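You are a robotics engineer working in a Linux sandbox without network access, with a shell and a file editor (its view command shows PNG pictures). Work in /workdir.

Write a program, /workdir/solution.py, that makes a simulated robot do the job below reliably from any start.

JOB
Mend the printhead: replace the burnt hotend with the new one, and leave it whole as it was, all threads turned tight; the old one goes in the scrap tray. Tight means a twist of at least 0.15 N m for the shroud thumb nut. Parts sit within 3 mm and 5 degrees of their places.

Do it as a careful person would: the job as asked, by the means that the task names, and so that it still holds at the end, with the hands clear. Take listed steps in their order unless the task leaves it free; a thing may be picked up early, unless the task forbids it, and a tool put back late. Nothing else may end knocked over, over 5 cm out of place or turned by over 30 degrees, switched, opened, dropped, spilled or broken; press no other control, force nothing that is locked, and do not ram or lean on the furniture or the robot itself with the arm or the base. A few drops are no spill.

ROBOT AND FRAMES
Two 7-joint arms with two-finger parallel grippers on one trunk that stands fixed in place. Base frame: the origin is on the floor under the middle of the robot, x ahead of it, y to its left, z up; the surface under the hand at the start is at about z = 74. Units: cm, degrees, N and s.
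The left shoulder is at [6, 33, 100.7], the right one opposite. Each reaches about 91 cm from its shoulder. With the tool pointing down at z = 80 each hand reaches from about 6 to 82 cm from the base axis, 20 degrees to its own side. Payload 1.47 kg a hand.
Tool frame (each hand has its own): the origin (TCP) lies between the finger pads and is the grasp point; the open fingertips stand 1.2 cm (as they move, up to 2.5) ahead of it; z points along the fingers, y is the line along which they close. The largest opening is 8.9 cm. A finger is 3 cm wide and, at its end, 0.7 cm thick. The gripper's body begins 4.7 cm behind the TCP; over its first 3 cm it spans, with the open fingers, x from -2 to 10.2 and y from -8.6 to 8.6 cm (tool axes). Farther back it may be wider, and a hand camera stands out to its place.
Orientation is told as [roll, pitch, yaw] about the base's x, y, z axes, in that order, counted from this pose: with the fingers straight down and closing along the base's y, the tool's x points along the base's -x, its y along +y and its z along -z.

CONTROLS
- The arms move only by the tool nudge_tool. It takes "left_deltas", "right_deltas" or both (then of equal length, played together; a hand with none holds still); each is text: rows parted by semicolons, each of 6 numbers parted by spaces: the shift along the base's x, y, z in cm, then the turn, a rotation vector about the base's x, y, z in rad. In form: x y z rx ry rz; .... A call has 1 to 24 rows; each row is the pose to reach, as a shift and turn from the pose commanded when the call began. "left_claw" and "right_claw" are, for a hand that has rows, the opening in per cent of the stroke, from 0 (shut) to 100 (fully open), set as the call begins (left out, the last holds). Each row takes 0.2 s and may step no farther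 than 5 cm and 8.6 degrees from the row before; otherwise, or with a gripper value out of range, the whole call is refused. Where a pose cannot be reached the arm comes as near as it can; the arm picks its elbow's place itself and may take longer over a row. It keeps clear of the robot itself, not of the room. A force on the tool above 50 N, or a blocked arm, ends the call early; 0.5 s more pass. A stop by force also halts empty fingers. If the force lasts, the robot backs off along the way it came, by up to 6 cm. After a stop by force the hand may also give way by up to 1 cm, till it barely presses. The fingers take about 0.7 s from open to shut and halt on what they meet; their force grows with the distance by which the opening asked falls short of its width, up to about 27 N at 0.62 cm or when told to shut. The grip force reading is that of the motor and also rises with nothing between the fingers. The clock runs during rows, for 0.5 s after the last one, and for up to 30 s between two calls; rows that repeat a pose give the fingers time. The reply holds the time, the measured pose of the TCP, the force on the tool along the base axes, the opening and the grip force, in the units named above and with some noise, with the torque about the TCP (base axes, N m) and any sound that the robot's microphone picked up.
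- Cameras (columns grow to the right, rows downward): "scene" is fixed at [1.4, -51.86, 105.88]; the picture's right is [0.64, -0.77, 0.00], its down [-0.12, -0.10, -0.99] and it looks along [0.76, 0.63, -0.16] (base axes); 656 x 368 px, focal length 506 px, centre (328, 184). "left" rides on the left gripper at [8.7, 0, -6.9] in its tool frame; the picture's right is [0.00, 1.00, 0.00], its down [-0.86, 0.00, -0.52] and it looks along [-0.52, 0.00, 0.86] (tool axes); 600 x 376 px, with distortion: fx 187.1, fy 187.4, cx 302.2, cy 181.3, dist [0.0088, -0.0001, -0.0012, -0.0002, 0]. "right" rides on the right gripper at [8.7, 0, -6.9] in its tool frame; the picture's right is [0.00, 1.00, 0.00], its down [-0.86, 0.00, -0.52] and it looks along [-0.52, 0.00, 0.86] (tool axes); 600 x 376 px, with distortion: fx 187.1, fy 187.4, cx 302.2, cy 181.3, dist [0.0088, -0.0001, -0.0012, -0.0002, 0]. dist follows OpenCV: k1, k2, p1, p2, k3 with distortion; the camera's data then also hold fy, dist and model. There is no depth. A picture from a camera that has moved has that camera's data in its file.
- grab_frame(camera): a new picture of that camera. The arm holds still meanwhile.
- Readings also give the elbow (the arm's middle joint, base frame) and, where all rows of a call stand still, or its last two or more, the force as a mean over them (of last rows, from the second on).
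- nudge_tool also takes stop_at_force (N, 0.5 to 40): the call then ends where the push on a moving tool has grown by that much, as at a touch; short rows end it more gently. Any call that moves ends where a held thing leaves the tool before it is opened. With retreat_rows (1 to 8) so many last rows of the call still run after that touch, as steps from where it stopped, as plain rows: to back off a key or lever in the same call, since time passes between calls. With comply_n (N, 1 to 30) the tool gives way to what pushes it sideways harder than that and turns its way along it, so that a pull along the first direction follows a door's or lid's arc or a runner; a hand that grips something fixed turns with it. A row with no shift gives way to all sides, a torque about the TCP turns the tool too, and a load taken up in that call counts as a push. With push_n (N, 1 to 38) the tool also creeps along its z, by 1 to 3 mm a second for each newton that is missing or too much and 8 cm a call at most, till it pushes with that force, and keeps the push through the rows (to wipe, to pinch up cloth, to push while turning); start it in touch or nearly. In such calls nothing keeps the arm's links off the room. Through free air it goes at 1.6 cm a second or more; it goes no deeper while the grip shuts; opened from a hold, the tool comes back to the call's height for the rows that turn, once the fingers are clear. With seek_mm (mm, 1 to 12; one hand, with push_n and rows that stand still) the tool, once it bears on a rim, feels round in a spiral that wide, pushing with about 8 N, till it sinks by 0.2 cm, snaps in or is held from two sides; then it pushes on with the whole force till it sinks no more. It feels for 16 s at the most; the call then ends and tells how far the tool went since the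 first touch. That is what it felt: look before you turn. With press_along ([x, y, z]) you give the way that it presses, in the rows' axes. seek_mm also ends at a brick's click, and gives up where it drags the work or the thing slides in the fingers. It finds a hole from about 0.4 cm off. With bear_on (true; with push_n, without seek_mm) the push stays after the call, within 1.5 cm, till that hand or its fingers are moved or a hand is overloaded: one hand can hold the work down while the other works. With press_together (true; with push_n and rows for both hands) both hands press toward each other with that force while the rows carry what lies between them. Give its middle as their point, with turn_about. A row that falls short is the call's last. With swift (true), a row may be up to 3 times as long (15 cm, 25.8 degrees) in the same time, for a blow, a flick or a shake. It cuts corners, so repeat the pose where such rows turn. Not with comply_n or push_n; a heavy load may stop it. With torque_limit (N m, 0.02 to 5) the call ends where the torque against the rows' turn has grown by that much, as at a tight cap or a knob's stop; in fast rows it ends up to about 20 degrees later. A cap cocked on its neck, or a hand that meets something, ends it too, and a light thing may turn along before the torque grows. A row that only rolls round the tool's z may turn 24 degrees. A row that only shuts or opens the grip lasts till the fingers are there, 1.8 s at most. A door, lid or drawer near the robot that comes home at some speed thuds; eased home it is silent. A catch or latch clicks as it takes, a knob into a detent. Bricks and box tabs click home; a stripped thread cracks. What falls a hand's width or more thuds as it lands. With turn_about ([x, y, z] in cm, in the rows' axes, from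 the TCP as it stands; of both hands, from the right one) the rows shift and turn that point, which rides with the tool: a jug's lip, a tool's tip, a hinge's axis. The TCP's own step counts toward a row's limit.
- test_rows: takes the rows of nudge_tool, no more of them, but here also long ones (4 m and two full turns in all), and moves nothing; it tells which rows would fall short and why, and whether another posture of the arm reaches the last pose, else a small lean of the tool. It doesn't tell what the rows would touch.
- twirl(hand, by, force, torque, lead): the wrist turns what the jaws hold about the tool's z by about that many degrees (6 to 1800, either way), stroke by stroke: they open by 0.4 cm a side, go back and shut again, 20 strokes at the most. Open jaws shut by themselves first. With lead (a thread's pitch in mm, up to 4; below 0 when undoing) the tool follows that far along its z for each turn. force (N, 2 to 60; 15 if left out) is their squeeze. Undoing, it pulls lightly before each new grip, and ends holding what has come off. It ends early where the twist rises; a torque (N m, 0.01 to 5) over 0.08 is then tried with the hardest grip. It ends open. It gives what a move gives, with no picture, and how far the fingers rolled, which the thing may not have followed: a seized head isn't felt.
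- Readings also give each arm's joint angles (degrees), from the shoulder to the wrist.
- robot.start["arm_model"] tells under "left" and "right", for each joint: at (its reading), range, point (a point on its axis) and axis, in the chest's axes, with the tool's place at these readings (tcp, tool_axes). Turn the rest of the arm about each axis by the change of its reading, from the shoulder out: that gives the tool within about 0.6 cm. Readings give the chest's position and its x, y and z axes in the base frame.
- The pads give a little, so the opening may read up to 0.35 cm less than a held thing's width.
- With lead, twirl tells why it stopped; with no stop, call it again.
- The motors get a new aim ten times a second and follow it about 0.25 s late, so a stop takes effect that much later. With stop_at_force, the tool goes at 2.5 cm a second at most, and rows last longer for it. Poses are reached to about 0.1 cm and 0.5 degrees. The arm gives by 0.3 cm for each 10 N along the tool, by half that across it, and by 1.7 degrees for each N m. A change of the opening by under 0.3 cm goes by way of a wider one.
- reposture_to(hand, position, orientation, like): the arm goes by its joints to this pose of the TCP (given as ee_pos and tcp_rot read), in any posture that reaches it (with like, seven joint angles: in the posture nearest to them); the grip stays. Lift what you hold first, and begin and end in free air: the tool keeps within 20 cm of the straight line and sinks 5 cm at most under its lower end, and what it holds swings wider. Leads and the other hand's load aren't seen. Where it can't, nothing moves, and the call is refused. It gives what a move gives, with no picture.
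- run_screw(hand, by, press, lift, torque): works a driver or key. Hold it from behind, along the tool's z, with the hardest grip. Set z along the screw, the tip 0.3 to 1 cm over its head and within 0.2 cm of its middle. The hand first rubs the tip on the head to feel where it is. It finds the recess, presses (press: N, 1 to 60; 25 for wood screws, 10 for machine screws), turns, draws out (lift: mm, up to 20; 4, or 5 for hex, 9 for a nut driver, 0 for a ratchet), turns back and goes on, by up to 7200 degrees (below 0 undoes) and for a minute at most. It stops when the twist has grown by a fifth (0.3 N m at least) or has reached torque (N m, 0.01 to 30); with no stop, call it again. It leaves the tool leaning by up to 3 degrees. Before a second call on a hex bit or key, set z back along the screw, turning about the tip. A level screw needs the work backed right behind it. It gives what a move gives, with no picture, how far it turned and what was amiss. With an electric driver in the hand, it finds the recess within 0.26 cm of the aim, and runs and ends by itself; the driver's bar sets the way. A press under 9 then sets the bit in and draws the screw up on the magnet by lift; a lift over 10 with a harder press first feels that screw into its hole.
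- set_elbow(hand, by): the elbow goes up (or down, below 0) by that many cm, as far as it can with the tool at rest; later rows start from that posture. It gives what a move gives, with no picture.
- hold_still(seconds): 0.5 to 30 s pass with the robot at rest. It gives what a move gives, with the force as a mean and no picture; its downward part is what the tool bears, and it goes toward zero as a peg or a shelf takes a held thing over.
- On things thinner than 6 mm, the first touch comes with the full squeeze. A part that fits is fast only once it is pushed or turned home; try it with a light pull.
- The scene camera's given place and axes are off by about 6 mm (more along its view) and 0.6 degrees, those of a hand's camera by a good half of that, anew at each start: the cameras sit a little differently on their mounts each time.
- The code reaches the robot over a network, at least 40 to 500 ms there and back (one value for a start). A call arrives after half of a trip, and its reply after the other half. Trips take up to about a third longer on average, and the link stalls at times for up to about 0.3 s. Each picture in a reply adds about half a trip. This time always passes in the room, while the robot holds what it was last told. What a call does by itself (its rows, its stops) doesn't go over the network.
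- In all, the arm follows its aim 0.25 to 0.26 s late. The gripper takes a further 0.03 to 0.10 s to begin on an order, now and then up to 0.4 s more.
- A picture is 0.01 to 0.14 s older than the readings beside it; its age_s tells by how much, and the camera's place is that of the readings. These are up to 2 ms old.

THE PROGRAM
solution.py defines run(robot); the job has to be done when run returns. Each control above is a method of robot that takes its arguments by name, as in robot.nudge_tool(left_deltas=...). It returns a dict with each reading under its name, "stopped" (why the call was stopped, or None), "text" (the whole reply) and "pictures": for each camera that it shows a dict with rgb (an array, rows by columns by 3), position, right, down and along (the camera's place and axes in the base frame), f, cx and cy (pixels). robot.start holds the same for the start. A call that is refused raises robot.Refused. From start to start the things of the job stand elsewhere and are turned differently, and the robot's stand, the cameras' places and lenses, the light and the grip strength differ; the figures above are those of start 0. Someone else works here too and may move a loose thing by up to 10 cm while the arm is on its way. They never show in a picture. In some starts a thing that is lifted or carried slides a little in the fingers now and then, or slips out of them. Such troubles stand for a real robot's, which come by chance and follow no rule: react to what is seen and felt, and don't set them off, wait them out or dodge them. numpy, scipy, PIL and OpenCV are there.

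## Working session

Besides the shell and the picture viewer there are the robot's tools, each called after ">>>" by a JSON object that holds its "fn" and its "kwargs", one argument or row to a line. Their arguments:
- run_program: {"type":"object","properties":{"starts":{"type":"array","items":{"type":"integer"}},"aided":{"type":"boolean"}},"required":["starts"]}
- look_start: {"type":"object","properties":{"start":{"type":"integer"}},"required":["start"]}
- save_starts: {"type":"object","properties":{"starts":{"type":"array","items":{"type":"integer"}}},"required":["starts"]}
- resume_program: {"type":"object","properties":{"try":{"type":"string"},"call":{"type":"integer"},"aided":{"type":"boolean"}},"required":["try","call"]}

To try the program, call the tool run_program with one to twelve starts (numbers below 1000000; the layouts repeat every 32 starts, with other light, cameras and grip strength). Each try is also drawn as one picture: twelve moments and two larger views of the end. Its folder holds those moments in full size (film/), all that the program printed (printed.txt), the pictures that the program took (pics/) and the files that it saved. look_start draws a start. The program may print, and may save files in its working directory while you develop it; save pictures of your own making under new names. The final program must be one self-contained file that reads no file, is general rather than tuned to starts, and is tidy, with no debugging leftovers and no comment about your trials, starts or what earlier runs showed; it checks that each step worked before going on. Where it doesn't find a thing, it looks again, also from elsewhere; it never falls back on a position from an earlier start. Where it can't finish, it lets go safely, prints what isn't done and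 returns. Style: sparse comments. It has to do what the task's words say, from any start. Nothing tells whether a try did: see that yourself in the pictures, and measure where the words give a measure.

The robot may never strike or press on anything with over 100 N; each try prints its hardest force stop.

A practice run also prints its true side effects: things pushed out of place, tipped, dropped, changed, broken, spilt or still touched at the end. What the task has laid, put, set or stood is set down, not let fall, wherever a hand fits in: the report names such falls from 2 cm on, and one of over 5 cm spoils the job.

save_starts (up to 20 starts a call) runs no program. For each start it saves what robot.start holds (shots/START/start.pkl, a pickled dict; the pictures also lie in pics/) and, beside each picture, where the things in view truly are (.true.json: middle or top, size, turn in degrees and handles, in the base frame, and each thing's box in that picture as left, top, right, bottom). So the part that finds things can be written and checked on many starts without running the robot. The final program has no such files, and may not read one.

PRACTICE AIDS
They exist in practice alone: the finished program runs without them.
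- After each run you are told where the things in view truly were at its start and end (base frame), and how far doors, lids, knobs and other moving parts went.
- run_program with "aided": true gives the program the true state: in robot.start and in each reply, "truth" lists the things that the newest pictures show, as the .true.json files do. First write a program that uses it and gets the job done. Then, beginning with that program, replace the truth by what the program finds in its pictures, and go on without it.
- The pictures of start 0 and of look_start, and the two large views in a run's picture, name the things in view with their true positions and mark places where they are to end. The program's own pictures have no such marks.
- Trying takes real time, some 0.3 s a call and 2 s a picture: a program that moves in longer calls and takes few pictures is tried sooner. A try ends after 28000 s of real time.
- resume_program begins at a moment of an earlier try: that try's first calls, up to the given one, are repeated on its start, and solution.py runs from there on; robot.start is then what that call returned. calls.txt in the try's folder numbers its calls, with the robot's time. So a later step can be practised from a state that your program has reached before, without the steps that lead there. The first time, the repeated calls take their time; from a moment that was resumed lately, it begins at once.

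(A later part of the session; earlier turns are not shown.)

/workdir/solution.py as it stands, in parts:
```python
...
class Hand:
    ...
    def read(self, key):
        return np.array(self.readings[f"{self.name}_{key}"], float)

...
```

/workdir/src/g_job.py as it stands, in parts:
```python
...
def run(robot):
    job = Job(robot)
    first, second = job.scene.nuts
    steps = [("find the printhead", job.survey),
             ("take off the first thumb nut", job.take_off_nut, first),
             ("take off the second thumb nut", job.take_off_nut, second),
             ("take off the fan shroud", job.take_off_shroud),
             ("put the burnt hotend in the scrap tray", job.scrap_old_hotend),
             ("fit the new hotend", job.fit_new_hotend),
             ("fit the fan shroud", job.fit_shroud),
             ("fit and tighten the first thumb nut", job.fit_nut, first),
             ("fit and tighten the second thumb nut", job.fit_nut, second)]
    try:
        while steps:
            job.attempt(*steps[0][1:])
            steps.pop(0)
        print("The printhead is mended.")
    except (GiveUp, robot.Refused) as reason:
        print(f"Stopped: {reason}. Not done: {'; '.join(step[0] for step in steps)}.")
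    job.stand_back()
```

View /workdir/v/a.png

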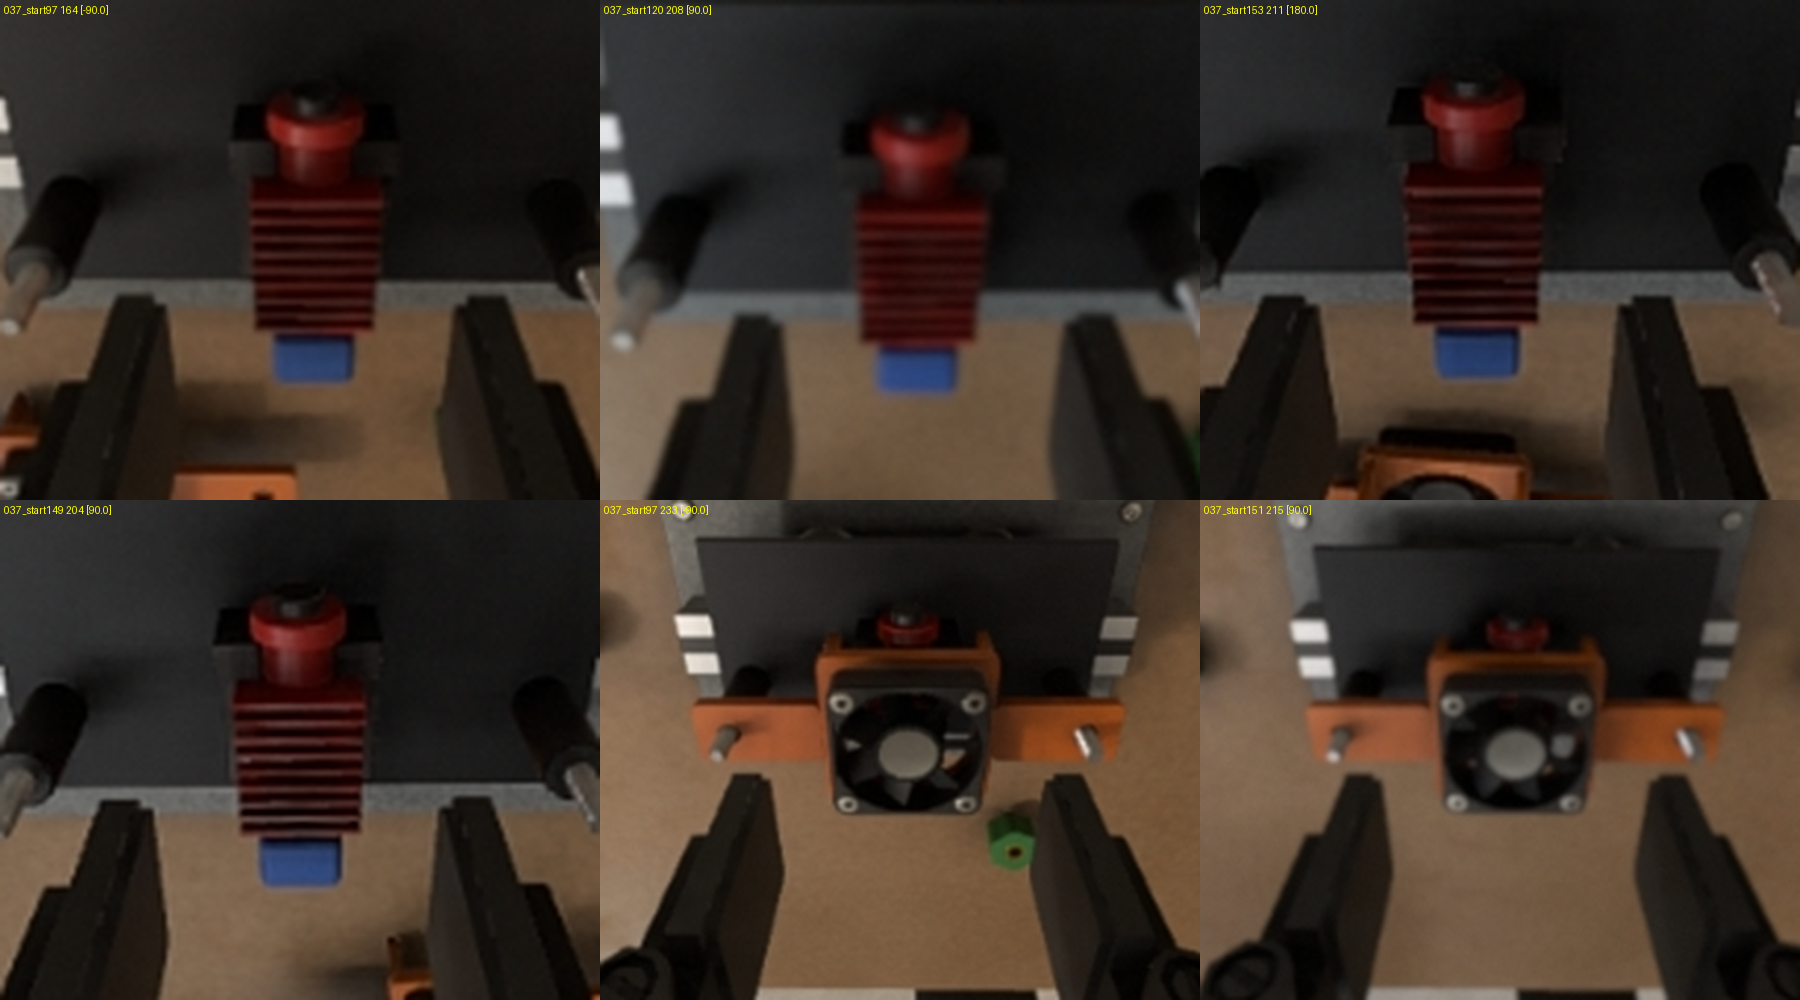

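```bash
cd /workdir && python3 - <<'E'
s=open('src/g_job.py').read()
old='''    except (GiveUp, robot.Refused) as reason:
'''
new='''    except Exception as reason:  # whatever went wrong, the hands must still let go and stand back
'''
assert old in s
open('src/g_job.py','w').write(s.replace(old,new))
E
python3 build.py final && cp solution.py final_v7.py && tail -45 solution.py
```

```text
1481 lines
            try:
                if self.scene.card is not None:
                    self.regroup()
                return step(*arguments)
            except Trouble as trouble:
                print(f"Trying again: {trouble}.")
        raise GiveUp("the step failed again and again")

    def stand_back(self):
        """What is still held goes onto a free spot, or else is lowered where it is."""
        for hand in self.hands:
            with suppress(Trouble, GiveUp):
                if hand.part:
                    self.put_by(hand)
            try:
                if hand.part:
                    hand.feel(UP * (BENCH - hand.pose.p[2]), 3, step=0.3)
                    hand.let_go(hand.width + 1.2)
                    hand.rise(HOVER)
                if self.scene.card is not None:
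                    self.travel(hand, hand.home)
            except Trouble as trouble:
                print(f"While standing back: {trouble}.")


def run(robot):
    job = Job(robot)
    first, second = job.scene.nuts
    steps = [("find the printhead", job.survey),
             ("take off the first thumb nut", job.take_off_nut, first),
             ("take off the second thumb nut", job.take_off_nut, second),
             ("take off the fan shroud", job.take_off_shroud),
             ("put the burnt hotend in the scrap tray", job.scrap_old_hotend),
             ("fit the new hotend", job.fit_new_hotend),
             ("fit the fan shroud", job.fit_shroud),
             ("fit and tighten the first thumb nut", job.fit_nut, first),
             ("fit and tighten the second thumb nut", job.fit_nut, second)]
    try:
        while steps:
            job.attempt(*steps[0][1:])
            steps.pop(0)
        print("The printhead is mended.")
    except Exception as reason:  # whatever went wrong, the hands must still let go and stand back
        print(f"Stopped: {reason}. Not done: {'; '.join(step[0] for step in steps)}.")
    job.stand_back()
```

>>> {"fn": "run_program", "kwargs": {
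  "starts": [212,213,214,215,216,217,218,219,220,221,222,223],
  "aided": false
}}

```text
start 212: the program ran to its end; ended at 907 s after 154 calls; force stops 0; side effects: none; picture: runs/038_start212/film.png
truly, at the start (base frame, cm): new hotend middle [60.0, 26.9, 75.1], turned -157.0 degrees; fan shroud middle [71.5, 20.5, 79.1], turned -90.0 degrees; shroud thumb nut middle [71.5, 25.3, 80.4], turned -90.0 degrees; shroud thumb nut middle [71.5, 15.7, 80.4], turned -90.0 degrees; burnt hotend middle [71.2, 20.5, 78.0], turned -90.0 degrees; scrap top [64.8, 1.3, 74.4], turned -59.0 degrees; scrap tray middle [64.8, 1.3, 75.4], turned -59.0 degrees; stepper driver module middle [49.2, 70.0, 75.9], turned -90.0 degrees; stepper driver module middle [53.4, 70.0, 75.9], turned 90.0 degrees; flat fuse middle [57.6, 70.0, 75.7], turned -90.0 degrees; leaflet middle [89.2, 32.1, 87.3], turned -92.0 degrees
truly, at the end (base frame, cm): new hotend middle [71.2, 20.6, 78.0], turned -90.0 degrees; fan shroud middle [71.5, 20.4, 79.1], turned -90.0 degrees; shroud thumb nut middle [71.5, 25.3, 80.4], turned -97.0 degrees; shroud thumb nut middle [71.5, 15.7, 80.4], turned -106.0 degrees; burnt hotend middle [64.4, 1.0, 75.5], turned -75.0 degrees; scrap top [64.8, 1.3, 74.4], turned -59.0 degrees
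Trying again: the thumb nut is not where it was.
The printhead is mended.

start 213: the program ran to its end; ended at 1003 s after 178 calls; force stops 0; side effects: none; picture: runs/038_start213/film.png
truly, at the start (base frame, cm): new hotend middle [70.3, 0.5, 75.2], turned 19.0 degrees; fan shroud middle [66.5, 10.5, 79.1], turned -90.0 degrees; shroud thumb nut middle [66.5, 15.3, 80.4], turned -90.0 degrees; shroud thumb nut middle [66.5, 5.7, 80.4], turned -90.0 degrees; burnt hotend middle [66.2, 10.5, 78.0], turned -90.0 degrees; scrap top [75.4, -13.9, 74.4], turned -115.0 degrees; scrap tray middle [75.4, -13.9, 75.4], turned -115.0 degrees
truly, at the end (base frame, cm): new hotend middle [66.2, 10.5, 78.0], turned -90.0 degrees; fan shroud middle [66.5, 10.4, 79.1], turned -90.0 degrees; shroud thumb nut middle [66.5, 15.3, 80.4], turned -109.0 degrees; shroud thumb nut middle [66.5, 5.7, 80.4], turned -84.0 degrees; burnt hotend middle [75.4, -14.3, 75.5], turned -150.0 degrees; scrap top [75.4, -13.9, 74.4], turned -115.0 degrees; stepper driver module middle [44.2, 60.0, 75.9], turned -90.0 degrees; stepper driver module middle [48.4, 60.0, 75.9], turned 90.0 degrees; stepper driver module middle [44.2, 64.5, 75.9], turned 90.0 degrees; stepper driver module middle [48.4, 64.5, 75.9], turned -90.0 degrees; bed relay middle [52.6, 64.5, 76.0], turned -90.0 degrees
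The printhead is mended.

start 214: the program ran to its end; ended at 966 s after 171 calls; force stops 0; side effects: none; picture: runs/038_start214/film.png
truly, at the start (base frame, cm): new hotend middle [62.5, -5.3, 75.1], turned -98.0 degrees; fan shroud middle [66.5, 10.5, 79.1], turned -90.0 degrees; shroud thumb nut middle [66.5, 15.3, 80.4], turned -90.0 degrees; shroud thumb nut middle [66.5, 5.7, 80.4], turned -90.0 degrees; burnt hotend middle [66.2, 10.5, 78.0], turned -90.0 degrees; scrap top [84.1, -8.4, 74.4], turned -88.0 degrees
truly, at the end (base frame, cm): new hotend middle [66.2, 10.6, 78.0], turned -90.0 degrees; fan shroud middle [66.5, 10.4, 79.1], turned -90.0 degrees; shroud thumb nut middle [66.5, 15.3, 80.4], turned -92.0 degrees; shroud thumb nut middle [66.5, 5.7, 80.4], turned -93.0 degrees; burnt hotend middle [84.0, -8.6, 75.5], turned -90.0 degrees; scrap top [84.1, -8.4, 74.4], turned -88.0 degrees; stepper driver module middle [44.2, 60.0, 75.9], turned -90.0 degrees; stepper driver module middle [48.4, 60.0, 75.9], turned 90.0 degrees; stepper driver module middle [44.2, 64.5, 75.9], turned 90.0 degrees; stepper driver module middle [48.4, 64.5, 75.9], turned -90.0 degrees; bed relay middle [52.6, 64.5, 76.0], turned -90.0 degrees
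The printhead is mended.

start 215: the program ran to its end; ended at 999 s after 172 calls; force stops 0; side effects: none; picture: runs/038_start215/film.png
truly, at the start (base frame, cm): new hotend middle [55.5, 4.8, 75.1], turned -92.0 degrees; fan shroud middle [66.5, 10.5, 79.1], turned -90.0 degrees; shroud thumb nut middle [66.5, 15.3, 80.4], turned -90.0 degrees; shroud thumb nut middle [66.5, 5.7, 80.4], turned -90.0 degrees; burnt hotend middle [66.2, 10.5, 78.0], turned -90.0 degrees; scrap top [60.3, -14.5, 74.4], turned -39.0 degrees; scrap tray middle [60.3, -14.5, 75.4], turned -39.0 degrees; leaflet middle [85.1, 15.1, 87.3], turned -88.0 degrees; stepper driver module middle [48.4, 60.0, 75.9], turned 90.0 degrees; stepper driver module middle [44.2, 60.0, 75.9], turned -90.0 degrees; flat fuse middle [52.6, 60.0, 75.7], turned -90.0 degrees
truly, at the end (base frame, cm): new hotend middle [66.2, 10.5, 78.0], turned -90.0 degrees; fan shroud middle [66.5, 10.4, 79.1], turned -90.0 degrees; shroud thumb nut middle [66.5, 15.3, 80.4], turned -98.0 degrees; shroud thumb nut middle [66.5, 5.7, 80.4], turned -114.0 degrees; burnt hotend middle [58.9, -13.9, 75.5], turned -45.0 degrees; scrap top [60.3, -14.5, 74.4], turned -39.0 degrees; scrap tray middle [60.3, -14.5, 75.4], turned -39.0 degrees; stepper driver module middle [44.2, 60.0, 75.9], turned -90.0 degrees; stepper driver module middle [48.4, 60.0, 75.9], turned 90.0 degrees; stepper driver module middle [44.2, 64.5, 75.9], turned 90.0 degrees; stepper driver module middle [48.4, 64.5, 75.9], turned -90.0 degrees; bed relay middle [52.6, 64.5, 76.0], turned -90.0 degrees
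Trying again: the thumb nut is not where it was.
The printhead is mended.

start 216: the program ran to its end; ended at 959 s after 178 calls; force stops 0; side effects: none; picture: runs/038_start216/film.png
truly, at the start (base frame, cm): new hotend middle [59.7, -1.7, 75.1], turned -30.0 degrees; fan shroud middle [71.5, 20.5, 79.1], turned -90.0 degrees; shroud thumb nut middle [71.5, 25.3, 80.4], turned -90.0 degrees; shroud thumb nut middle [71.5, 15.7, 80.4], turned -90.0 degrees; burnt hotend middle [71.2, 20.5, 78.0], turned -90.0 degrees; scrap top [75.2, 1.4, 74.4], turned 101.0 degrees
truly, at the end (base frame, cm): new hotend middle [71.2, 20.5, 78.0], turned -90.0 degrees; fan shroud middle [71.5, 20.4, 79.1], turned -90.0 degrees; shroud thumb nut middle [71.5, 25.3, 80.4], turned -97.0 degrees; shroud thumb nut middle [71.5, 15.7, 80.4], turned -97.0 degrees; burnt hotend middle [75.4, 1.0, 75.5], turned 30.0 degrees; scrap top [75.2, 1.4, 74.4], turned 101.0 degrees
Trying again: the new hotend has shifted in the fingers.
The printhead is mended.

start 217: the program ran to its end; ended at 1030 s after 209 calls; force stops 0; side effects: none; picture: runs/038_start217/film.png
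truly, at the start (base frame, cm): new hotend middle [58.4, -4.6, 75.1], turned -65.0 degrees; fan shroud middle [71.5, 20.5, 79.1], turned -90.0 degrees; shroud thumb nut middle [71.5, 25.3, 80.4], turned -90.0 degrees; shroud thumb nut middle [71.5, 15.7, 80.4], turned -90.0 degrees; burnt hotend middle [71.2, 20.5, 78.0], turned -90.0 degrees; scrap top [77.4, -1.8, 74.4], turned -128.0 degrees
truly, at the end (base frame, cm): new hotend middle [71.2, 20.5, 78.0], turned -90.0 degrees; fan shroud middle [71.5, 20.4, 79.1], turned -90.0 degrees; shroud thumb nut middle [71.5, 25.3, 80.4], turned -94.0 degrees; shroud thumb nut middle [71.5, 15.7, 80.4], turned -90.0 degrees; burnt hotend middle [76.4, -2.8, 75.5], turned -105.0 degrees; scrap top [77.4, -1.8, 74.4], turned -128.0 degrees
Trying again: the scrap tray is out of this hand's reach.
Trying again: the fingers did not get hold of the fan shroud.
The printhead is mended.

start 218: the program ran to its end; ended at 949 s after 146 calls; force stops 0; side effects: none; picture: runs/038_start218/film.png
truly, at the start (base frame, cm): new hotend middle [63.7, 33.2, 75.1], turned 53.0 degrees; fan shroud middle [71.5, 20.5, 79.1], turned -90.0 degrees; shroud thumb nut middle [71.5, 25.3, 80.4], turned -90.0 degrees; shroud thumb nut middle [71.5, 15.7, 80.4], turned -90.0 degrees; burnt hotend middle [71.2, 20.5, 78.0], turned -90.0 degrees; scrap top [63.6, 1.6, 74.4], turned 153.0 degrees; scrap tray middle [63.6, 1.6, 75.4], turned 153.0 degrees
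truly, at the end (base frame, cm): new hotend middle [71.2, 20.5, 78.0], turned -90.0 degrees; fan shroud middle [71.5, 20.4, 79.1], turned -90.0 degrees; shroud thumb nut middle [71.5, 25.3, 80.4], turned -93.0 degrees; shroud thumb nut middle [71.5, 15.7, 80.4], turned -89.0 degrees; burnt hotend middle [63.3, 1.5, 75.5], turned -45.0 degrees; scrap top [63.6, 1.6, 74.4], turned 153.0 degrees
The printhead is mended.

start 219: the program ran to its end; ended at 937 s after 169 calls; force stops 0; side effects: none; picture: runs/038_start219/film.png
truly, at the start (base frame, cm): new hotend middle [65.0, 24.8, 75.1], turned 12.0 degrees; fan shroud middle [66.5, 10.5, 79.1], turned -90.0 degrees; shroud thumb nut middle [66.5, 15.3, 80.4], turned -90.0 degrees; shroud thumb nut middle [66.5, 5.7, 80.4], turned -90.0 degrees; burnt hotend middle [66.2, 10.5, 78.0], turned -90.0 degrees; scrap top [75.8, -13.8, 74.4], turned -119.0 degrees; scrap tray middle [75.8, -13.8, 75.4], turned -119.0 degrees
truly, at the end (base frame, cm): new hotend middle [66.2, 10.5, 78.0], turned -90.0 degrees; fan shroud middle [66.5, 10.4, 79.1], turned -90.0 degrees; shroud thumb nut middle [66.5, 15.3, 80.4], turned -94.0 degrees; shroud thumb nut middle [66.5, 5.7, 80.4], turned -89.0 degrees; burnt hotend middle [74.9, -15.1, 75.5], turned -135.0 degrees; scrap top [75.8, -13.8, 74.4], turned -119.0 degrees
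The printhead is mended.

start 220: the program ran to its end; ended at 1147 s after 282 calls; force stops 0; side effects: none; picture: runs/038_start220/film.png
truly, at the start (base frame, cm): new hotend middle [56.6, 4.9, 75.1], turned -137.0 degrees; fan shroud middle [66.5, 15.5, 79.1], turned -90.0 degrees; shroud thumb nut middle [66.5, 20.3, 80.4], turned -90.0 degrees; shroud thumb nut middle [66.5, 10.7, 80.4], turned -90.0 degrees; burnt hotend middle [66.2, 15.5, 78.0], turned -90.0 degrees; scrap top [69.7, -7.6, 74.4], turned -91.0 degrees; scrap tray middle [69.7, -7.6, 75.4], turned -91.0 degrees
truly, at the end (base frame, cm): new hotend middle [66.2, 15.5, 78.0], turned -91.0 degrees; fan shroud middle [66.5, 15.4, 79.1], turned -90.0 degrees; shroud thumb nut middle [66.5, 20.3, 80.4], turned -108.0 degrees; shroud thumb nut middle [66.5, 10.7, 80.4], turned -15.0 degrees; burnt hotend middle [69.6, -7.6, 75.5], turned -120.0 degrees; scrap top [69.7, -7.6, 74.4], turned -91.0 degrees; stepper driver module middle [44.2, 65.0, 75.9], turned -90.0 degrees; stepper driver module middle [48.4, 65.0, 75.9], turned 90.0 degrees
Trying again: the thumb nut slipped out of the fingers.
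Trying again: the thumb nut slipped out of the fingers.
Trying again: the new hotend slipped out of the fingers.
Trying again: the fan shroud is not where it was.
Trying again: the thumb nut slipped out of the fingers.
Trying again: the thumb nut slipped out of the fingers.
The printhead is mended.

start 221: the program ran to its end; ended at 943 s after 151 calls; force stops 0; side effects: none; picture: runs/038_start221/film.png
truly, at the start (base frame, cm): new hotend middle [49.0, -14.3, 75.1], turned -179.0 degrees; fan shroud middle [66.5, 5.5, 79.1], turned -90.0 degrees; shroud thumb nut middle [66.5, 10.3, 80.4], turned -90.0 degrees; shroud thumb nut middle [66.5, 0.7, 80.4], turned -90.0 degrees; burnt hotend middle [66.2, 5.5, 78.0], turned -90.0 degrees; scrap top [61.4, -11.5, 74.4], turned 82.0 degrees; scrap tray middle [61.4, -11.5, 75.4], turned 82.0 degrees
truly, at the end (base frame, cm): new hotend middle [66.2, 5.5, 78.0], turned -90.0 degrees; fan shroud middle [66.5, 5.4, 79.1], turned -90.0 degrees; shroud thumb nut middle [66.5, 10.3, 80.4], turned -90.0 degrees; shroud thumb nut middle [66.5, 0.7, 80.4], turned -94.0 degrees; burnt hotend middle [61.0, -11.5, 75.5], turned -90.0 degrees; scrap top [61.4, -11.5, 74.4], turned 82.0 degrees; stepper driver module middle [44.2, 55.0, 75.9], turned -90.0 degrees; stepper driver module middle [48.4, 55.0, 75.9], turned 90.0 degrees; stepper driver module middle [44.2, 59.5, 75.9], turned 90.0 degrees; stepper driver module middle [48.4, 59.5, 75.9], turned -90.0 degrees; scrap tray middle [61.4, -11.5, 75.4], turned 82.0 degrees; bed relay middle [52.6, 59.5, 76.0], turned -90.0 degrees; stepper driver module middle [44.2, 64.0, 75.9], turned -90.0 degrees; terminal plug middle [56.8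, 59.5, 75.8], turned -90.0 degrees; terminal plug middle [52.6, 64.0, 75.8], turned -90.0 degrees
The printhead is mended.

start 222: the program ran to its end; ended at 948 s after 178 calls; force stops 0; side effects: none; picture: runs/038_start222/film.png
truly, at the start (base frame, cm): new hotend middle [63.8, 33.4, 75.1], turned 50.0 degrees; fan shroud middle [66.5, 20.5, 79.1], turned -90.0 degrees; shroud thumb nut middle [66.5, 25.3, 80.4], turned -90.0 degrees; shroud thumb nut middle [66.5, 15.7, 80.4], turned -90.0 degrees; burnt hotend middle [66.2, 20.5, 78.0], turned -90.0 degrees; scrap top [78.9, -2.8, 74.4], turned -70.0 degrees
truly, at the end (base frame, cm): new hotend middle [66.2, 20.5, 78.0], turned -90.0 degrees; fan shroud middle [66.6, 20.4, 79.1], turned -90.0 degrees; shroud thumb nut middle [66.5, 25.3, 80.4], turned -87.0 degrees; shroud thumb nut middle [66.5, 15.7, 80.4], turned -88.0 degrees; burnt hotend middle [79.1, -3.0, 75.5], turned 45.0 degrees; scrap top [78.9, -2.8, 74.4], turned -70.0 degrees; bed carriage middle [58.0, -57.5, 74.9], turned -88.0 degrees
Trying again: the new hotend has slid in the fingers.
The printhead is mended.

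start 223: the program ran to its end; ended at 994 s after 167 calls; force stops 0; side effects: none; picture: runs/038_start223/film.png
truly, at the start (base frame, cm): new hotend middle [74.7, 5.3, 75.1], turned 146.0 degrees; fan shroud middle [66.5, 5.5, 79.1], turned -90.0 degrees; shroud thumb nut middle [66.5, 10.3, 80.4], turned -90.0 degrees; shroud thumb nut middle [66.5, 0.7, 80.4], turned -90.0 degrees; burnt hotend middle [66.2, 5.5, 78.0], turned -90.0 degrees; scrap top [57.5, -17.2, 74.4], turned -76.0 degrees; scrap tray middle [57.5, -17.2, 75.4], turned -76.0 degrees; stepper driver module middle [48.4, 55.0, 75.9], turned 90.0 degrees; stepper driver module middle [44.2, 55.0, 75.9], turned -90.0 degrees; flat fuse middle [52.6, 55.0, 75.7], turned -90.0 degrees; stepper driver module middle [44.2, 59.5, 75.9], turned 90.0 degrees; stepper driver module middle [48.4, 59.5, 75.9], turned -90.0 degrees; bed relay middle [52.6, 59.5, 76.0], turned -90.0 degrees; terminal plug middle [56.8, 59.5, 75.8], turned -90.0 degrees
truly, at the end (base frame, cm): new hotend middle [66.2, 5.6, 78.0], turned -90.0 degrees; fan shroud middle [66.5, 5.4, 79.1], turned -90.0 degrees; shroud thumb nut middle [66.5, 10.3, 80.4], turned -87.0 degrees; shroud thumb nut middle [66.5, 0.7, 80.4], turned -87.0 degrees; burnt hotend middle [57.1, -17.3, 75.5], turned -90.0 degrees; scrap top [57.5, -17.2, 74.4], turned -76.0 degrees; scrap tray middle [57.5, -17.2, 75.4], turned -76.0 degrees
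Trying again: the new hotend slipped out of the fingers.
The printhead is mended.
```

View /workdir/runs/038_start220/film.png

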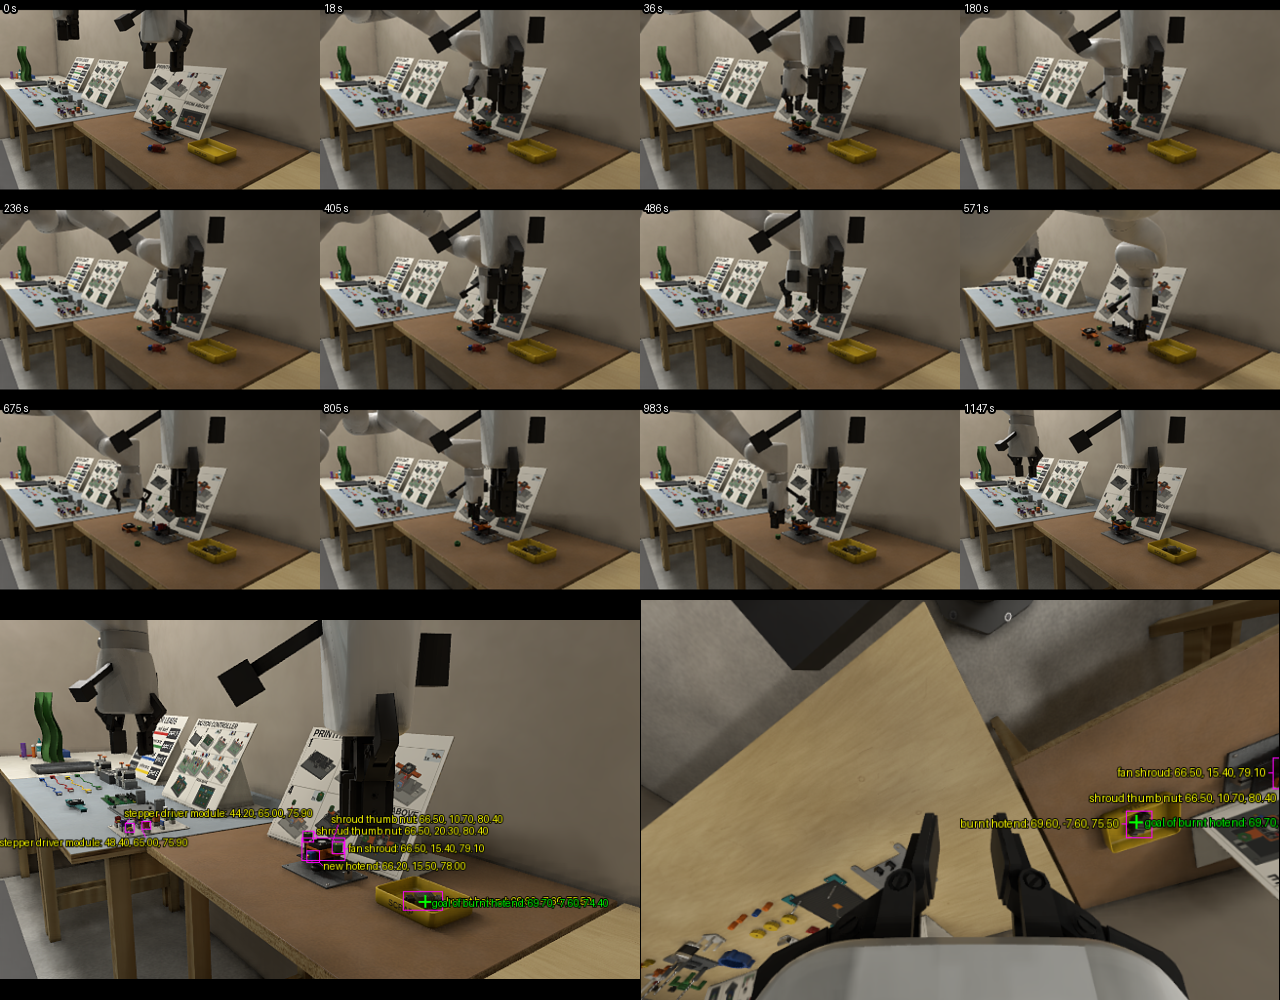

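View /workdir/runs/038_start217/film.png

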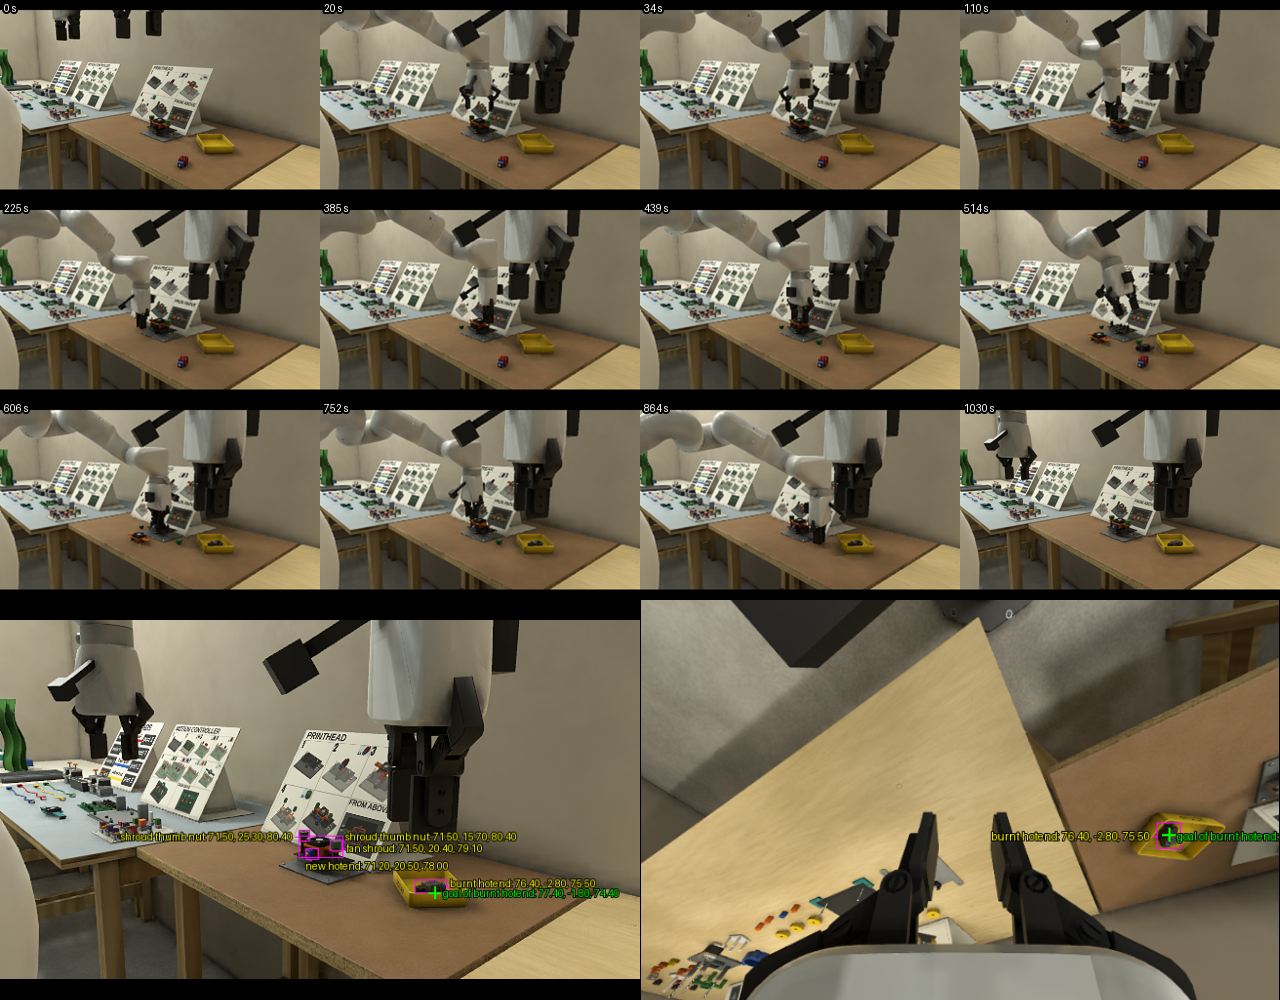

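>>> {"fn": "run_program", "kwargs": {
  "starts": [224,225,226,227,228,229,230,231,232,233,234,235],
  "aided": false
}}

```text
start 224: the program ran to its end; ended at 970 s after 178 calls; force stops 0; side effects: none; picture: runs/039_start224/film.png
truly, at the start (base frame, cm): new hotend middle [68.1, 21.1, 75.1], turned 43.0 degrees; fan shroud middle [66.5, 5.5, 79.1], turned -90.0 degrees; shroud thumb nut middle [66.5, 10.3, 80.4], turned -90.0 degrees; shroud thumb nut middle [66.5, 0.7, 80.4], turned -90.0 degrees; burnt hotend middle [66.2, 5.5, 78.0], turned -90.0 degrees; scrap top [75.1, -16.0, 74.4], turned -101.0 degrees; scrap tray middle [75.1, -16.0, 75.4], turned -101.0 degrees
truly, at the end (base frame, cm): new hotend middle [66.2, 5.5, 78.0], turned -90.0 degrees; fan shroud middle [66.5, 5.4, 79.1], turned -90.0 degrees; shroud thumb nut middle [66.5, 10.3, 80.4], turned -104.0 degrees; shroud thumb nut middle [66.5, 0.7, 80.4], turned -91.0 degrees; burnt hotend middle [75.2, -15.8, 75.5], turned -120.0 degrees; scrap top [75.1, -16.0, 74.4], turned -101.0 degrees; stepper driver module middle [44.2, 55.0, 75.9], turned -90.0 degrees; stepper driver module middle [48.4, 55.0, 75.9], turned 90.0 degrees; flat fuse middle [52.6, 55.0, 75.7], turned -90.0 degrees; stepper driver module middle [48.4, 59.5, 75.9], turned -90.0 degrees; bed relay middle [52.6, 59.5, 76.0], turned -90.0 degrees; terminal plug middle [56.8, 59.5, 75.8], turned -90.0 degrees; terminal plug middle [52.6, 64.0, 75.8], turned -90.0 degrees
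Trying again: the fingers did not get hold of the new hotend.
The printhead is mended.

start 225: the program ran to its end; ended at 1066 s after 169 calls; force stops 0; side effects: none; picture: runs/039_start225/film.png
truly, at the start (base frame, cm): new hotend middle [60.5, -6.7, 75.1], turned 175.0 degrees; fan shroud middle [66.5, 10.5, 79.1], turned -90.0 degrees; shroud thumb nut middle [66.5, 15.3, 80.4], turned -90.0 degrees; shroud thumb nut middle [66.5, 5.7, 80.4], turned -90.0 degrees; burnt hotend middle [66.2, 10.5, 78.0], turned -90.0 degrees; scrap top [76.6, -12.4, 74.4], turned -91.0 degrees
truly, at the end (base frame, cm): new hotend middle [66.2, 10.5, 78.0], turned -90.0 degrees; fan shroud middle [66.5, 10.4, 79.1], turned -90.0 degrees; shroud thumb nut middle [66.5, 15.3, 80.4], turned -87.0 degrees; shroud thumb nut middle [66.5, 5.7, 80.4], turned -90.0 degrees; burnt hotend middle [77.2, -12.2, 75.5], turned 135.0 degrees; scrap top [76.6, -12.4, 74.4], turned -91.0 degrees
The printhead is mended.

start 226: the program ran to its end; ended at 972 s after 183 calls; force stops 0; side effects: none; picture: runs/039_start226/film.png
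truly, at the start (base frame, cm): new hotend middle [58.0, 1.0, 75.1], turned 20.0 degrees; fan shroud middle [66.5, 10.5, 79.1], turned -90.0 degrees; shroud thumb nut middle [66.5, 15.3, 80.4], turned -90.0 degrees; shroud thumb nut middle [66.5, 5.7, 80.4], turned -90.0 degrees; burnt hotend middle [66.2, 10.5, 78.0], turned -90.0 degrees; scrap top [62.5, -15.6, 74.4], turned -106.0 degrees; scrap tray middle [62.5, -15.6, 75.4], turned -106.0 degrees
truly, at the end (base frame, cm): new hotend middle [66.2, 10.6, 78.0], turned -90.0 degrees; fan shroud middle [66.5, 10.4, 79.1], turned -90.0 degrees; shroud thumb nut middle [66.5, 15.3, 80.4], turned -89.0 degrees; shroud thumb nut middle [66.5, 5.7, 80.4], turned -110.0 degrees; burnt hotend middle [62.6, -15.3, 75.5], turned 180.0 degrees; scrap top [62.5, -15.6, 74.4], turned -106.0 degrees; scrap tray middle [62.5, -15.6, 75.4], turned -106.0 degrees
Trying again: the new hotend has slid in the fingers.
Trying again: the thumb nut is not where it was.
The printhead is mended.

start 227: the program ran to its end; ended at 1070 s after 205 calls; force stops 0; side effects: none; picture: runs/039_start227/film.png
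truly, at the start (base frame, cm): new hotend middle [56.2, -9.7, 75.1], turned -150.0 degrees; fan shroud middle [71.5, 15.5, 79.1], turned -90.0 degrees; shroud thumb nut middle [71.5, 20.3, 80.4], turned -90.0 degrees; shroud thumb nut middle [71.5, 10.7, 80.4], turned -90.0 degrees; burnt hotend middle [71.2, 15.5, 78.0], turned -90.0 degrees; scrap top [82.4, -5.9, 74.4], turned -101.0 degrees
truly, at the end (base frame, cm): new hotend middle [71.2, 15.5, 78.0], turned -90.0 degrees; fan shroud middle [71.5, 15.4, 79.1], turned -90.0 degrees; shroud thumb nut middle [71.5, 20.3, 80.4], turned -97.0 degrees; shroud thumb nut middle [71.5, 10.7, 80.4], turned -89.0 degrees; burnt hotend middle [82.3, -5.8, 75.5], turned -90.0 degrees; scrap top [82.4, -5.9, 74.4], turned -101.0 degrees
Trying again: the new hotend does not go into its cradle.
The printhead is mended.

start 228: the program ran to its end; ended at 945 s after 166 calls; force stops 0; side effects: none; picture: runs/039_start228/film.png
truly, at the start (base frame, cm): new hotend middle [57.9, -6.4, 75.1], turned 38.0 degrees; fan shroud middle [71.5, 15.5, 79.1], turned -90.0 degrees; shroud thumb nut middle [71.5, 20.3, 80.4], turned -90.0 degrees; shroud thumb nut middle [71.5, 10.7, 80.4], turned -90.0 degrees; burnt hotend middle [71.2, 15.5, 78.0], turned -90.0 degrees; scrap top [73.2, -10.2, 74.4], turned -78.0 degrees
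truly, at the end (base frame, cm): new hotend middle [71.2, 15.5, 78.0], turned -90.0 degrees; fan shroud middle [71.5, 15.4, 79.1], turned -90.0 degrees; shroud thumb nut middle [71.5, 20.3, 80.4], turned -92.0 degrees; shroud thumb nut middle [71.5, 10.7, 80.4], turned -83.0 degrees; burnt hotend middle [72.9, -10.1, 75.5], turned -90.0 degrees; scrap top [73.2, -10.2, 74.4], turned -78.0 degrees
The printhead is mended.

start 229: the program ran to its end; ended at 895 s after 148 calls; force stops 0; side effects: none; picture: runs/039_start229/film.png
truly, at the start (base frame, cm): new hotend middle [59.5, -8.5, 75.1], turned 30.0 degrees; fan shroud middle [71.5, 15.5, 79.1], turned -90.0 degrees; shroud thumb nut middle [71.5, 20.3, 80.4], turned -90.0 degrees; shroud thumb nut middle [71.5, 10.7, 80.4], turned -90.0 degrees; burnt hotend middle [71.2, 15.5, 78.0], turned -90.0 degrees; scrap top [71.1, -1.8, 74.4], turned 107.0 degrees; stepper driver module middle [53.4, 65.0, 75.9], turned 90.0 degrees; stepper driver module middle [49.2, 65.0, 75.9], turned -90.0 degrees; flat fuse middle [57.6, 65.0, 75.7], turned -90.0 degrees; stepper driver module middle [49.2, 69.5, 75.9], turned 90.0 degrees; stepper driver module middle [53.4, 69.5, 75.9], turned -90.0 degrees; bed relay middle [57.6, 69.5, 76.0], turned -90.0 degrees
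truly, at the end (base frame, cm): new hotend middle [71.2, 15.6, 78.0], turned -90.0 degrees; fan shroud middle [71.5, 15.4, 79.1], turned -90.0 degrees; shroud thumb nut middle [71.5, 20.3, 80.4], turned -99.0 degrees; shroud thumb nut middle [71.5, 10.7, 80.4], turned -94.0 degrees; burnt hotend middle [70.0, 0.5, 75.5], turned -75.0 degrees; scrap top [71.1, -1.8, 74.4], turned 107.0 degrees; stepper driver module middle [49.2, 65.0, 75.9], turned -90.0 degrees
The printhead is mended.

start 230: the program ran to its end; ended at 903 s after 167 calls; force stops 0; side effects: none; picture: runs/039_start230/film.png
truly, at the start (base frame, cm): new hotend middle [56.5, -19.3, 75.1], turned 137.0 degrees; fan shroud middle [66.5, 0.5, 79.1], turned -90.0 degrees; shroud thumb nut middle [66.5, 5.3, 80.4], turned -90.0 degrees; shroud thumb nut middle [66.5, -4.3, 80.4], turned -90.0 degrees; burnt hotend middle [66.2, 0.5, 78.0], turned -90.0 degrees; scrap top [75.2, -23.7, 74.4], turned -111.0 degrees
truly, at the end (base frame, cm): new hotend middle [66.2, 0.6, 78.0], turned -90.0 degrees; fan shroud middle [66.6, 0.5, 79.1], turned -90.0 degrees; shroud thumb nut middle [66.5, 5.3, 80.4], turned -88.0 degrees; shroud thumb nut middle [66.5, -4.3, 80.4], turned -84.0 degrees; burnt hotend middle [75.3, -23.4, 75.5], turned -135.0 degrees; scrap top [75.2, -23.7, 74.4], turned -111.0 degrees
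The printhead is mended.

start 231: the program ran to its end; ended at 935 s after 167 calls; force stops 0; side effects: none; picture: runs/039_start231/film.png
truly, at the start (base frame, cm): new hotend middle [61.9, -16.8, 75.1], turned -42.0 degrees; fan shroud middle [66.5, 10.5, 79.1], turned -90.0 degrees; shroud thumb nut middle [66.5, 15.3, 80.4], turned -90.0 degrees; shroud thumb nut middle [66.5, 5.7, 80.4], turned -90.0 degrees; burnt hotend middle [66.2, 10.5, 78.0], turned -90.0 degrees; scrap top [79.2, -12.8, 74.4], turned -107.0 degrees
truly, at the end (base frame, cm): new hotend middle [66.2, 10.5, 78.0], turned -90.0 degrees; fan shroud middle [66.5, 10.4, 79.1], turned -90.0 degrees; shroud thumb nut middle [66.5, 15.3, 80.4], turned -87.0 degrees; shroud thumb nut middle [66.5, 5.7, 80.4], turned -92.0 degrees; burnt hotend middle [79.3, -12.3, 75.5], turned 120.0 degrees; scrap top [79.2, -12.8, 74.4], turned -107.0 degrees
The printhead is mended.

start 232: the program ran to its end; ended at 943 s after 162 calls; force stops 0; side effects: none; picture: runs/039_start232/film.png
truly, at the start (base frame, cm): new hotend middle [70.5, 6.6, 75.2], turned -169.0 degrees; fan shroud middle [66.5, 15.5, 79.1], turned -90.0 degrees; shroud thumb nut middle [66.5, 20.3, 80.4], turned -90.0 degrees; shroud thumb nut middle [66.5, 10.7, 80.4], turned -90.0 degrees; burnt hotend middle [66.2, 15.5, 78.0], turned -90.0 degrees; scrap top [65.5, -5.5, 74.4], turned -88.0 degrees; scrap tray middle [65.5, -5.5, 75.4], turned -88.0 degrees; stepper driver module middle [48.4, 65.0, 75.9], turned 90.0 degrees; stepper driver module middle [44.2, 65.0, 75.9], turned -90.0 degrees; flat fuse middle [52.6, 65.0, 75.7], turned -90.0 degrees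; stepper driver module middle [44.2, 69.5, 75.9], turned 90.0 degrees; stepper driver module middle [48.4, 69.5, 75.9], turned -90.0 degrees; bed relay middle [52.6, 69.5, 76.0], turned -90.0 degrees; terminal plug middle [56.8, 69.5, 75.8], turned -90.0 degrees
truly, at the end (base frame, cm): new hotend middle [66.2, 15.5, 78.0], turned -90.0 degrees; fan shroud middle [66.5, 15.4, 79.1], turned -90.0 degrees; shroud thumb nut middle [66.5, 20.3, 80.4], turned -92.0 degrees; shroud thumb nut middle [66.5, 10.7, 80.4], turned -86.0 degrees; burnt hotend middle [65.3, -5.5, 75.5], turned -90.0 degrees; scrap top [65.5, -5.5, 74.4], turned -88.0 degrees; stepper driver module middle [44.2, 65.0, 75.9], turned -90.0 degrees; stepper driver module middle [48.4, 65.0, 75.9], turned 90.0 degrees
The printhead is mended.

start 233: the program ran to its end; ended at 957 s after 166 calls; force stops 0; side effects: none; picture: runs/039_start233/film.png
truly, at the start (base frame, cm): new hotend middle [60.5, -6.0, 75.1], turned 22.0 degrees; fan shroud middle [66.5, 5.5, 79.1], turned -90.0 degrees; shroud thumb nut middle [66.5, 10.3, 80.4], turned -90.0 degrees; shroud thumb nut middle [66.5, 0.7, 80.4], turned -90.0 degrees; burnt hotend middle [66.2, 5.5, 78.0], turned -90.0 degrees; scrap top [60.9, -23.3, 74.4], turned -28.0 degrees; scrap tray middle [60.9, -23.3, 75.4], turned -28.0 degrees
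truly, at the end (base frame, cm): new hotend middle [66.2, 5.5, 78.0], turned -90.0 degrees; fan shroud middle [66.5, 5.4, 79.1], turned -90.0 degrees; shroud thumb nut middle [66.5, 10.3, 80.4], turned -94.0 degrees; shroud thumb nut middle [66.5, 0.7, 80.4], turned -95.0 degrees; burnt hotend middle [60.4, -23.5, 75.5], turned -120.0 degrees; scrap top [60.9, -23.3, 74.4], turned -28.0 degrees; stepper driver module middle [44.2, 55.0, 75.9], turned -90.0 degrees; scrap tray middle [60.9, -23.3, 75.4], turned -28.0 degrees; stepper driver module middle [48.4, 55.0, 75.9], turned 90.0 degrees; stepper driver module middle [44.2, 59.5, 75.9], turned 90.0 degrees; stepper driver module middle [48.4, 59.5, 75.9], turned -90.0 degrees; bed relay middle [52.6, 59.5, 76.0], turned -90.0 degrees; stepper driver module middle [44.2, 64.0, 75.9], turned -90.0 degrees; terminal plug middle [56.8, 59.5, 75.8], turned -90.0 degrees; terminal plug middle [52.6, 64.0, 75.8], turned -90.0 degrees
The printhead is mended.

start 234: the program ran to its end; ended at 874 s after 146 calls; force stops 0; side effects: none; picture: runs/039_start234/film.png
truly, at the start (base frame, cm): new hotend middle [70.7, 34.6, 75.1], turned 62.0 degrees; fan shroud middle [71.5, 20.5, 79.1], turned -90.0 degrees; shroud thumb nut middle [71.5, 25.3, 80.4], turned -90.0 degrees; shroud thumb nut middle [71.5, 15.7, 80.4], turned -90.0 degrees; burnt hotend middle [71.2, 20.5, 78.0], turned -90.0 degrees; scrap top [67.3, -0.9, 74.4], turned -43.0 degrees; stepper driver module middle [49.2, 70.0, 75.9], turned -90.0 degrees; stepper driver module middle [53.4, 70.0, 75.9], turned 90.0 degrees; flat fuse middle [57.6, 70.0, 75.7], turned -90.0 degrees; stepper driver module middle [49.2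, 74.5, 75.9], turned 90.0 degrees; stepper driver module middle [53.4, 74.5, 75.9], turned -90.0 degrees; scrap tray middle [67.3, -0.9, 75.4], turned -43.0 degrees
truly, at the end (base frame, cm): new hotend middle [71.2, 20.5, 78.0], turned -90.0 degrees; fan shroud middle [71.6, 20.4, 79.1], turned -90.0 degrees; shroud thumb nut middle [71.5, 25.3, 80.4], turned -96.0 degrees; shroud thumb nut middle [71.5, 15.7, 80.4], turned -94.0 degrees; burnt hotend middle [67.2, -0.9, 75.5], turned -135.0 degrees; scrap top [67.3, -0.9, 74.4], turned -43.0 degrees
The printhead is mended.

start 235: the program ran to its end; ended at 985 s after 165 calls; force stops 0; side effects: none; picture: runs/039_start235/film.png
truly, at the start (base frame, cm): new hotend middle [61.5, -15.3, 75.1], turned 1.0 degrees; fan shroud middle [66.5, 10.5, 79.1], turned -90.0 degrees; shroud thumb nut middle [66.5, 15.3, 80.4], turned -90.0 degrees; shroud thumb nut middle [66.5, 5.7, 80.4], turned -90.0 degrees; burnt hotend middle [66.2, 10.5, 78.0], turned -90.0 degrees; scrap top [79.9, -9.9, 74.4], turned -120.0 degrees
truly, at the end (base frame, cm): new hotend middle [66.2, 10.5, 78.0], turned -90.0 degrees; fan shroud middle [66.5, 10.4, 79.1], turned -90.0 degrees; shroud thumb nut middle [66.5, 15.3, 80.4], turned -88.0 degrees; shroud thumb nut middle [66.5, 5.7, 80.4], turned -92.0 degrees; burnt hotend middle [80.0, -10.0, 75.5], turned -105.0 degrees; scrap top [79.9, -9.9, 74.4], turned -120.0 degrees; stepper driver module middle [44.2, 60.0, 75.9], turned -90.0 degrees; stepper driver module middle [48.4, 60.0, 75.9], turned 90.0 degrees; stepper driver module middle [48.4, 64.5, 75.9], turned -90.0 degrees
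The printhead is mended.
```

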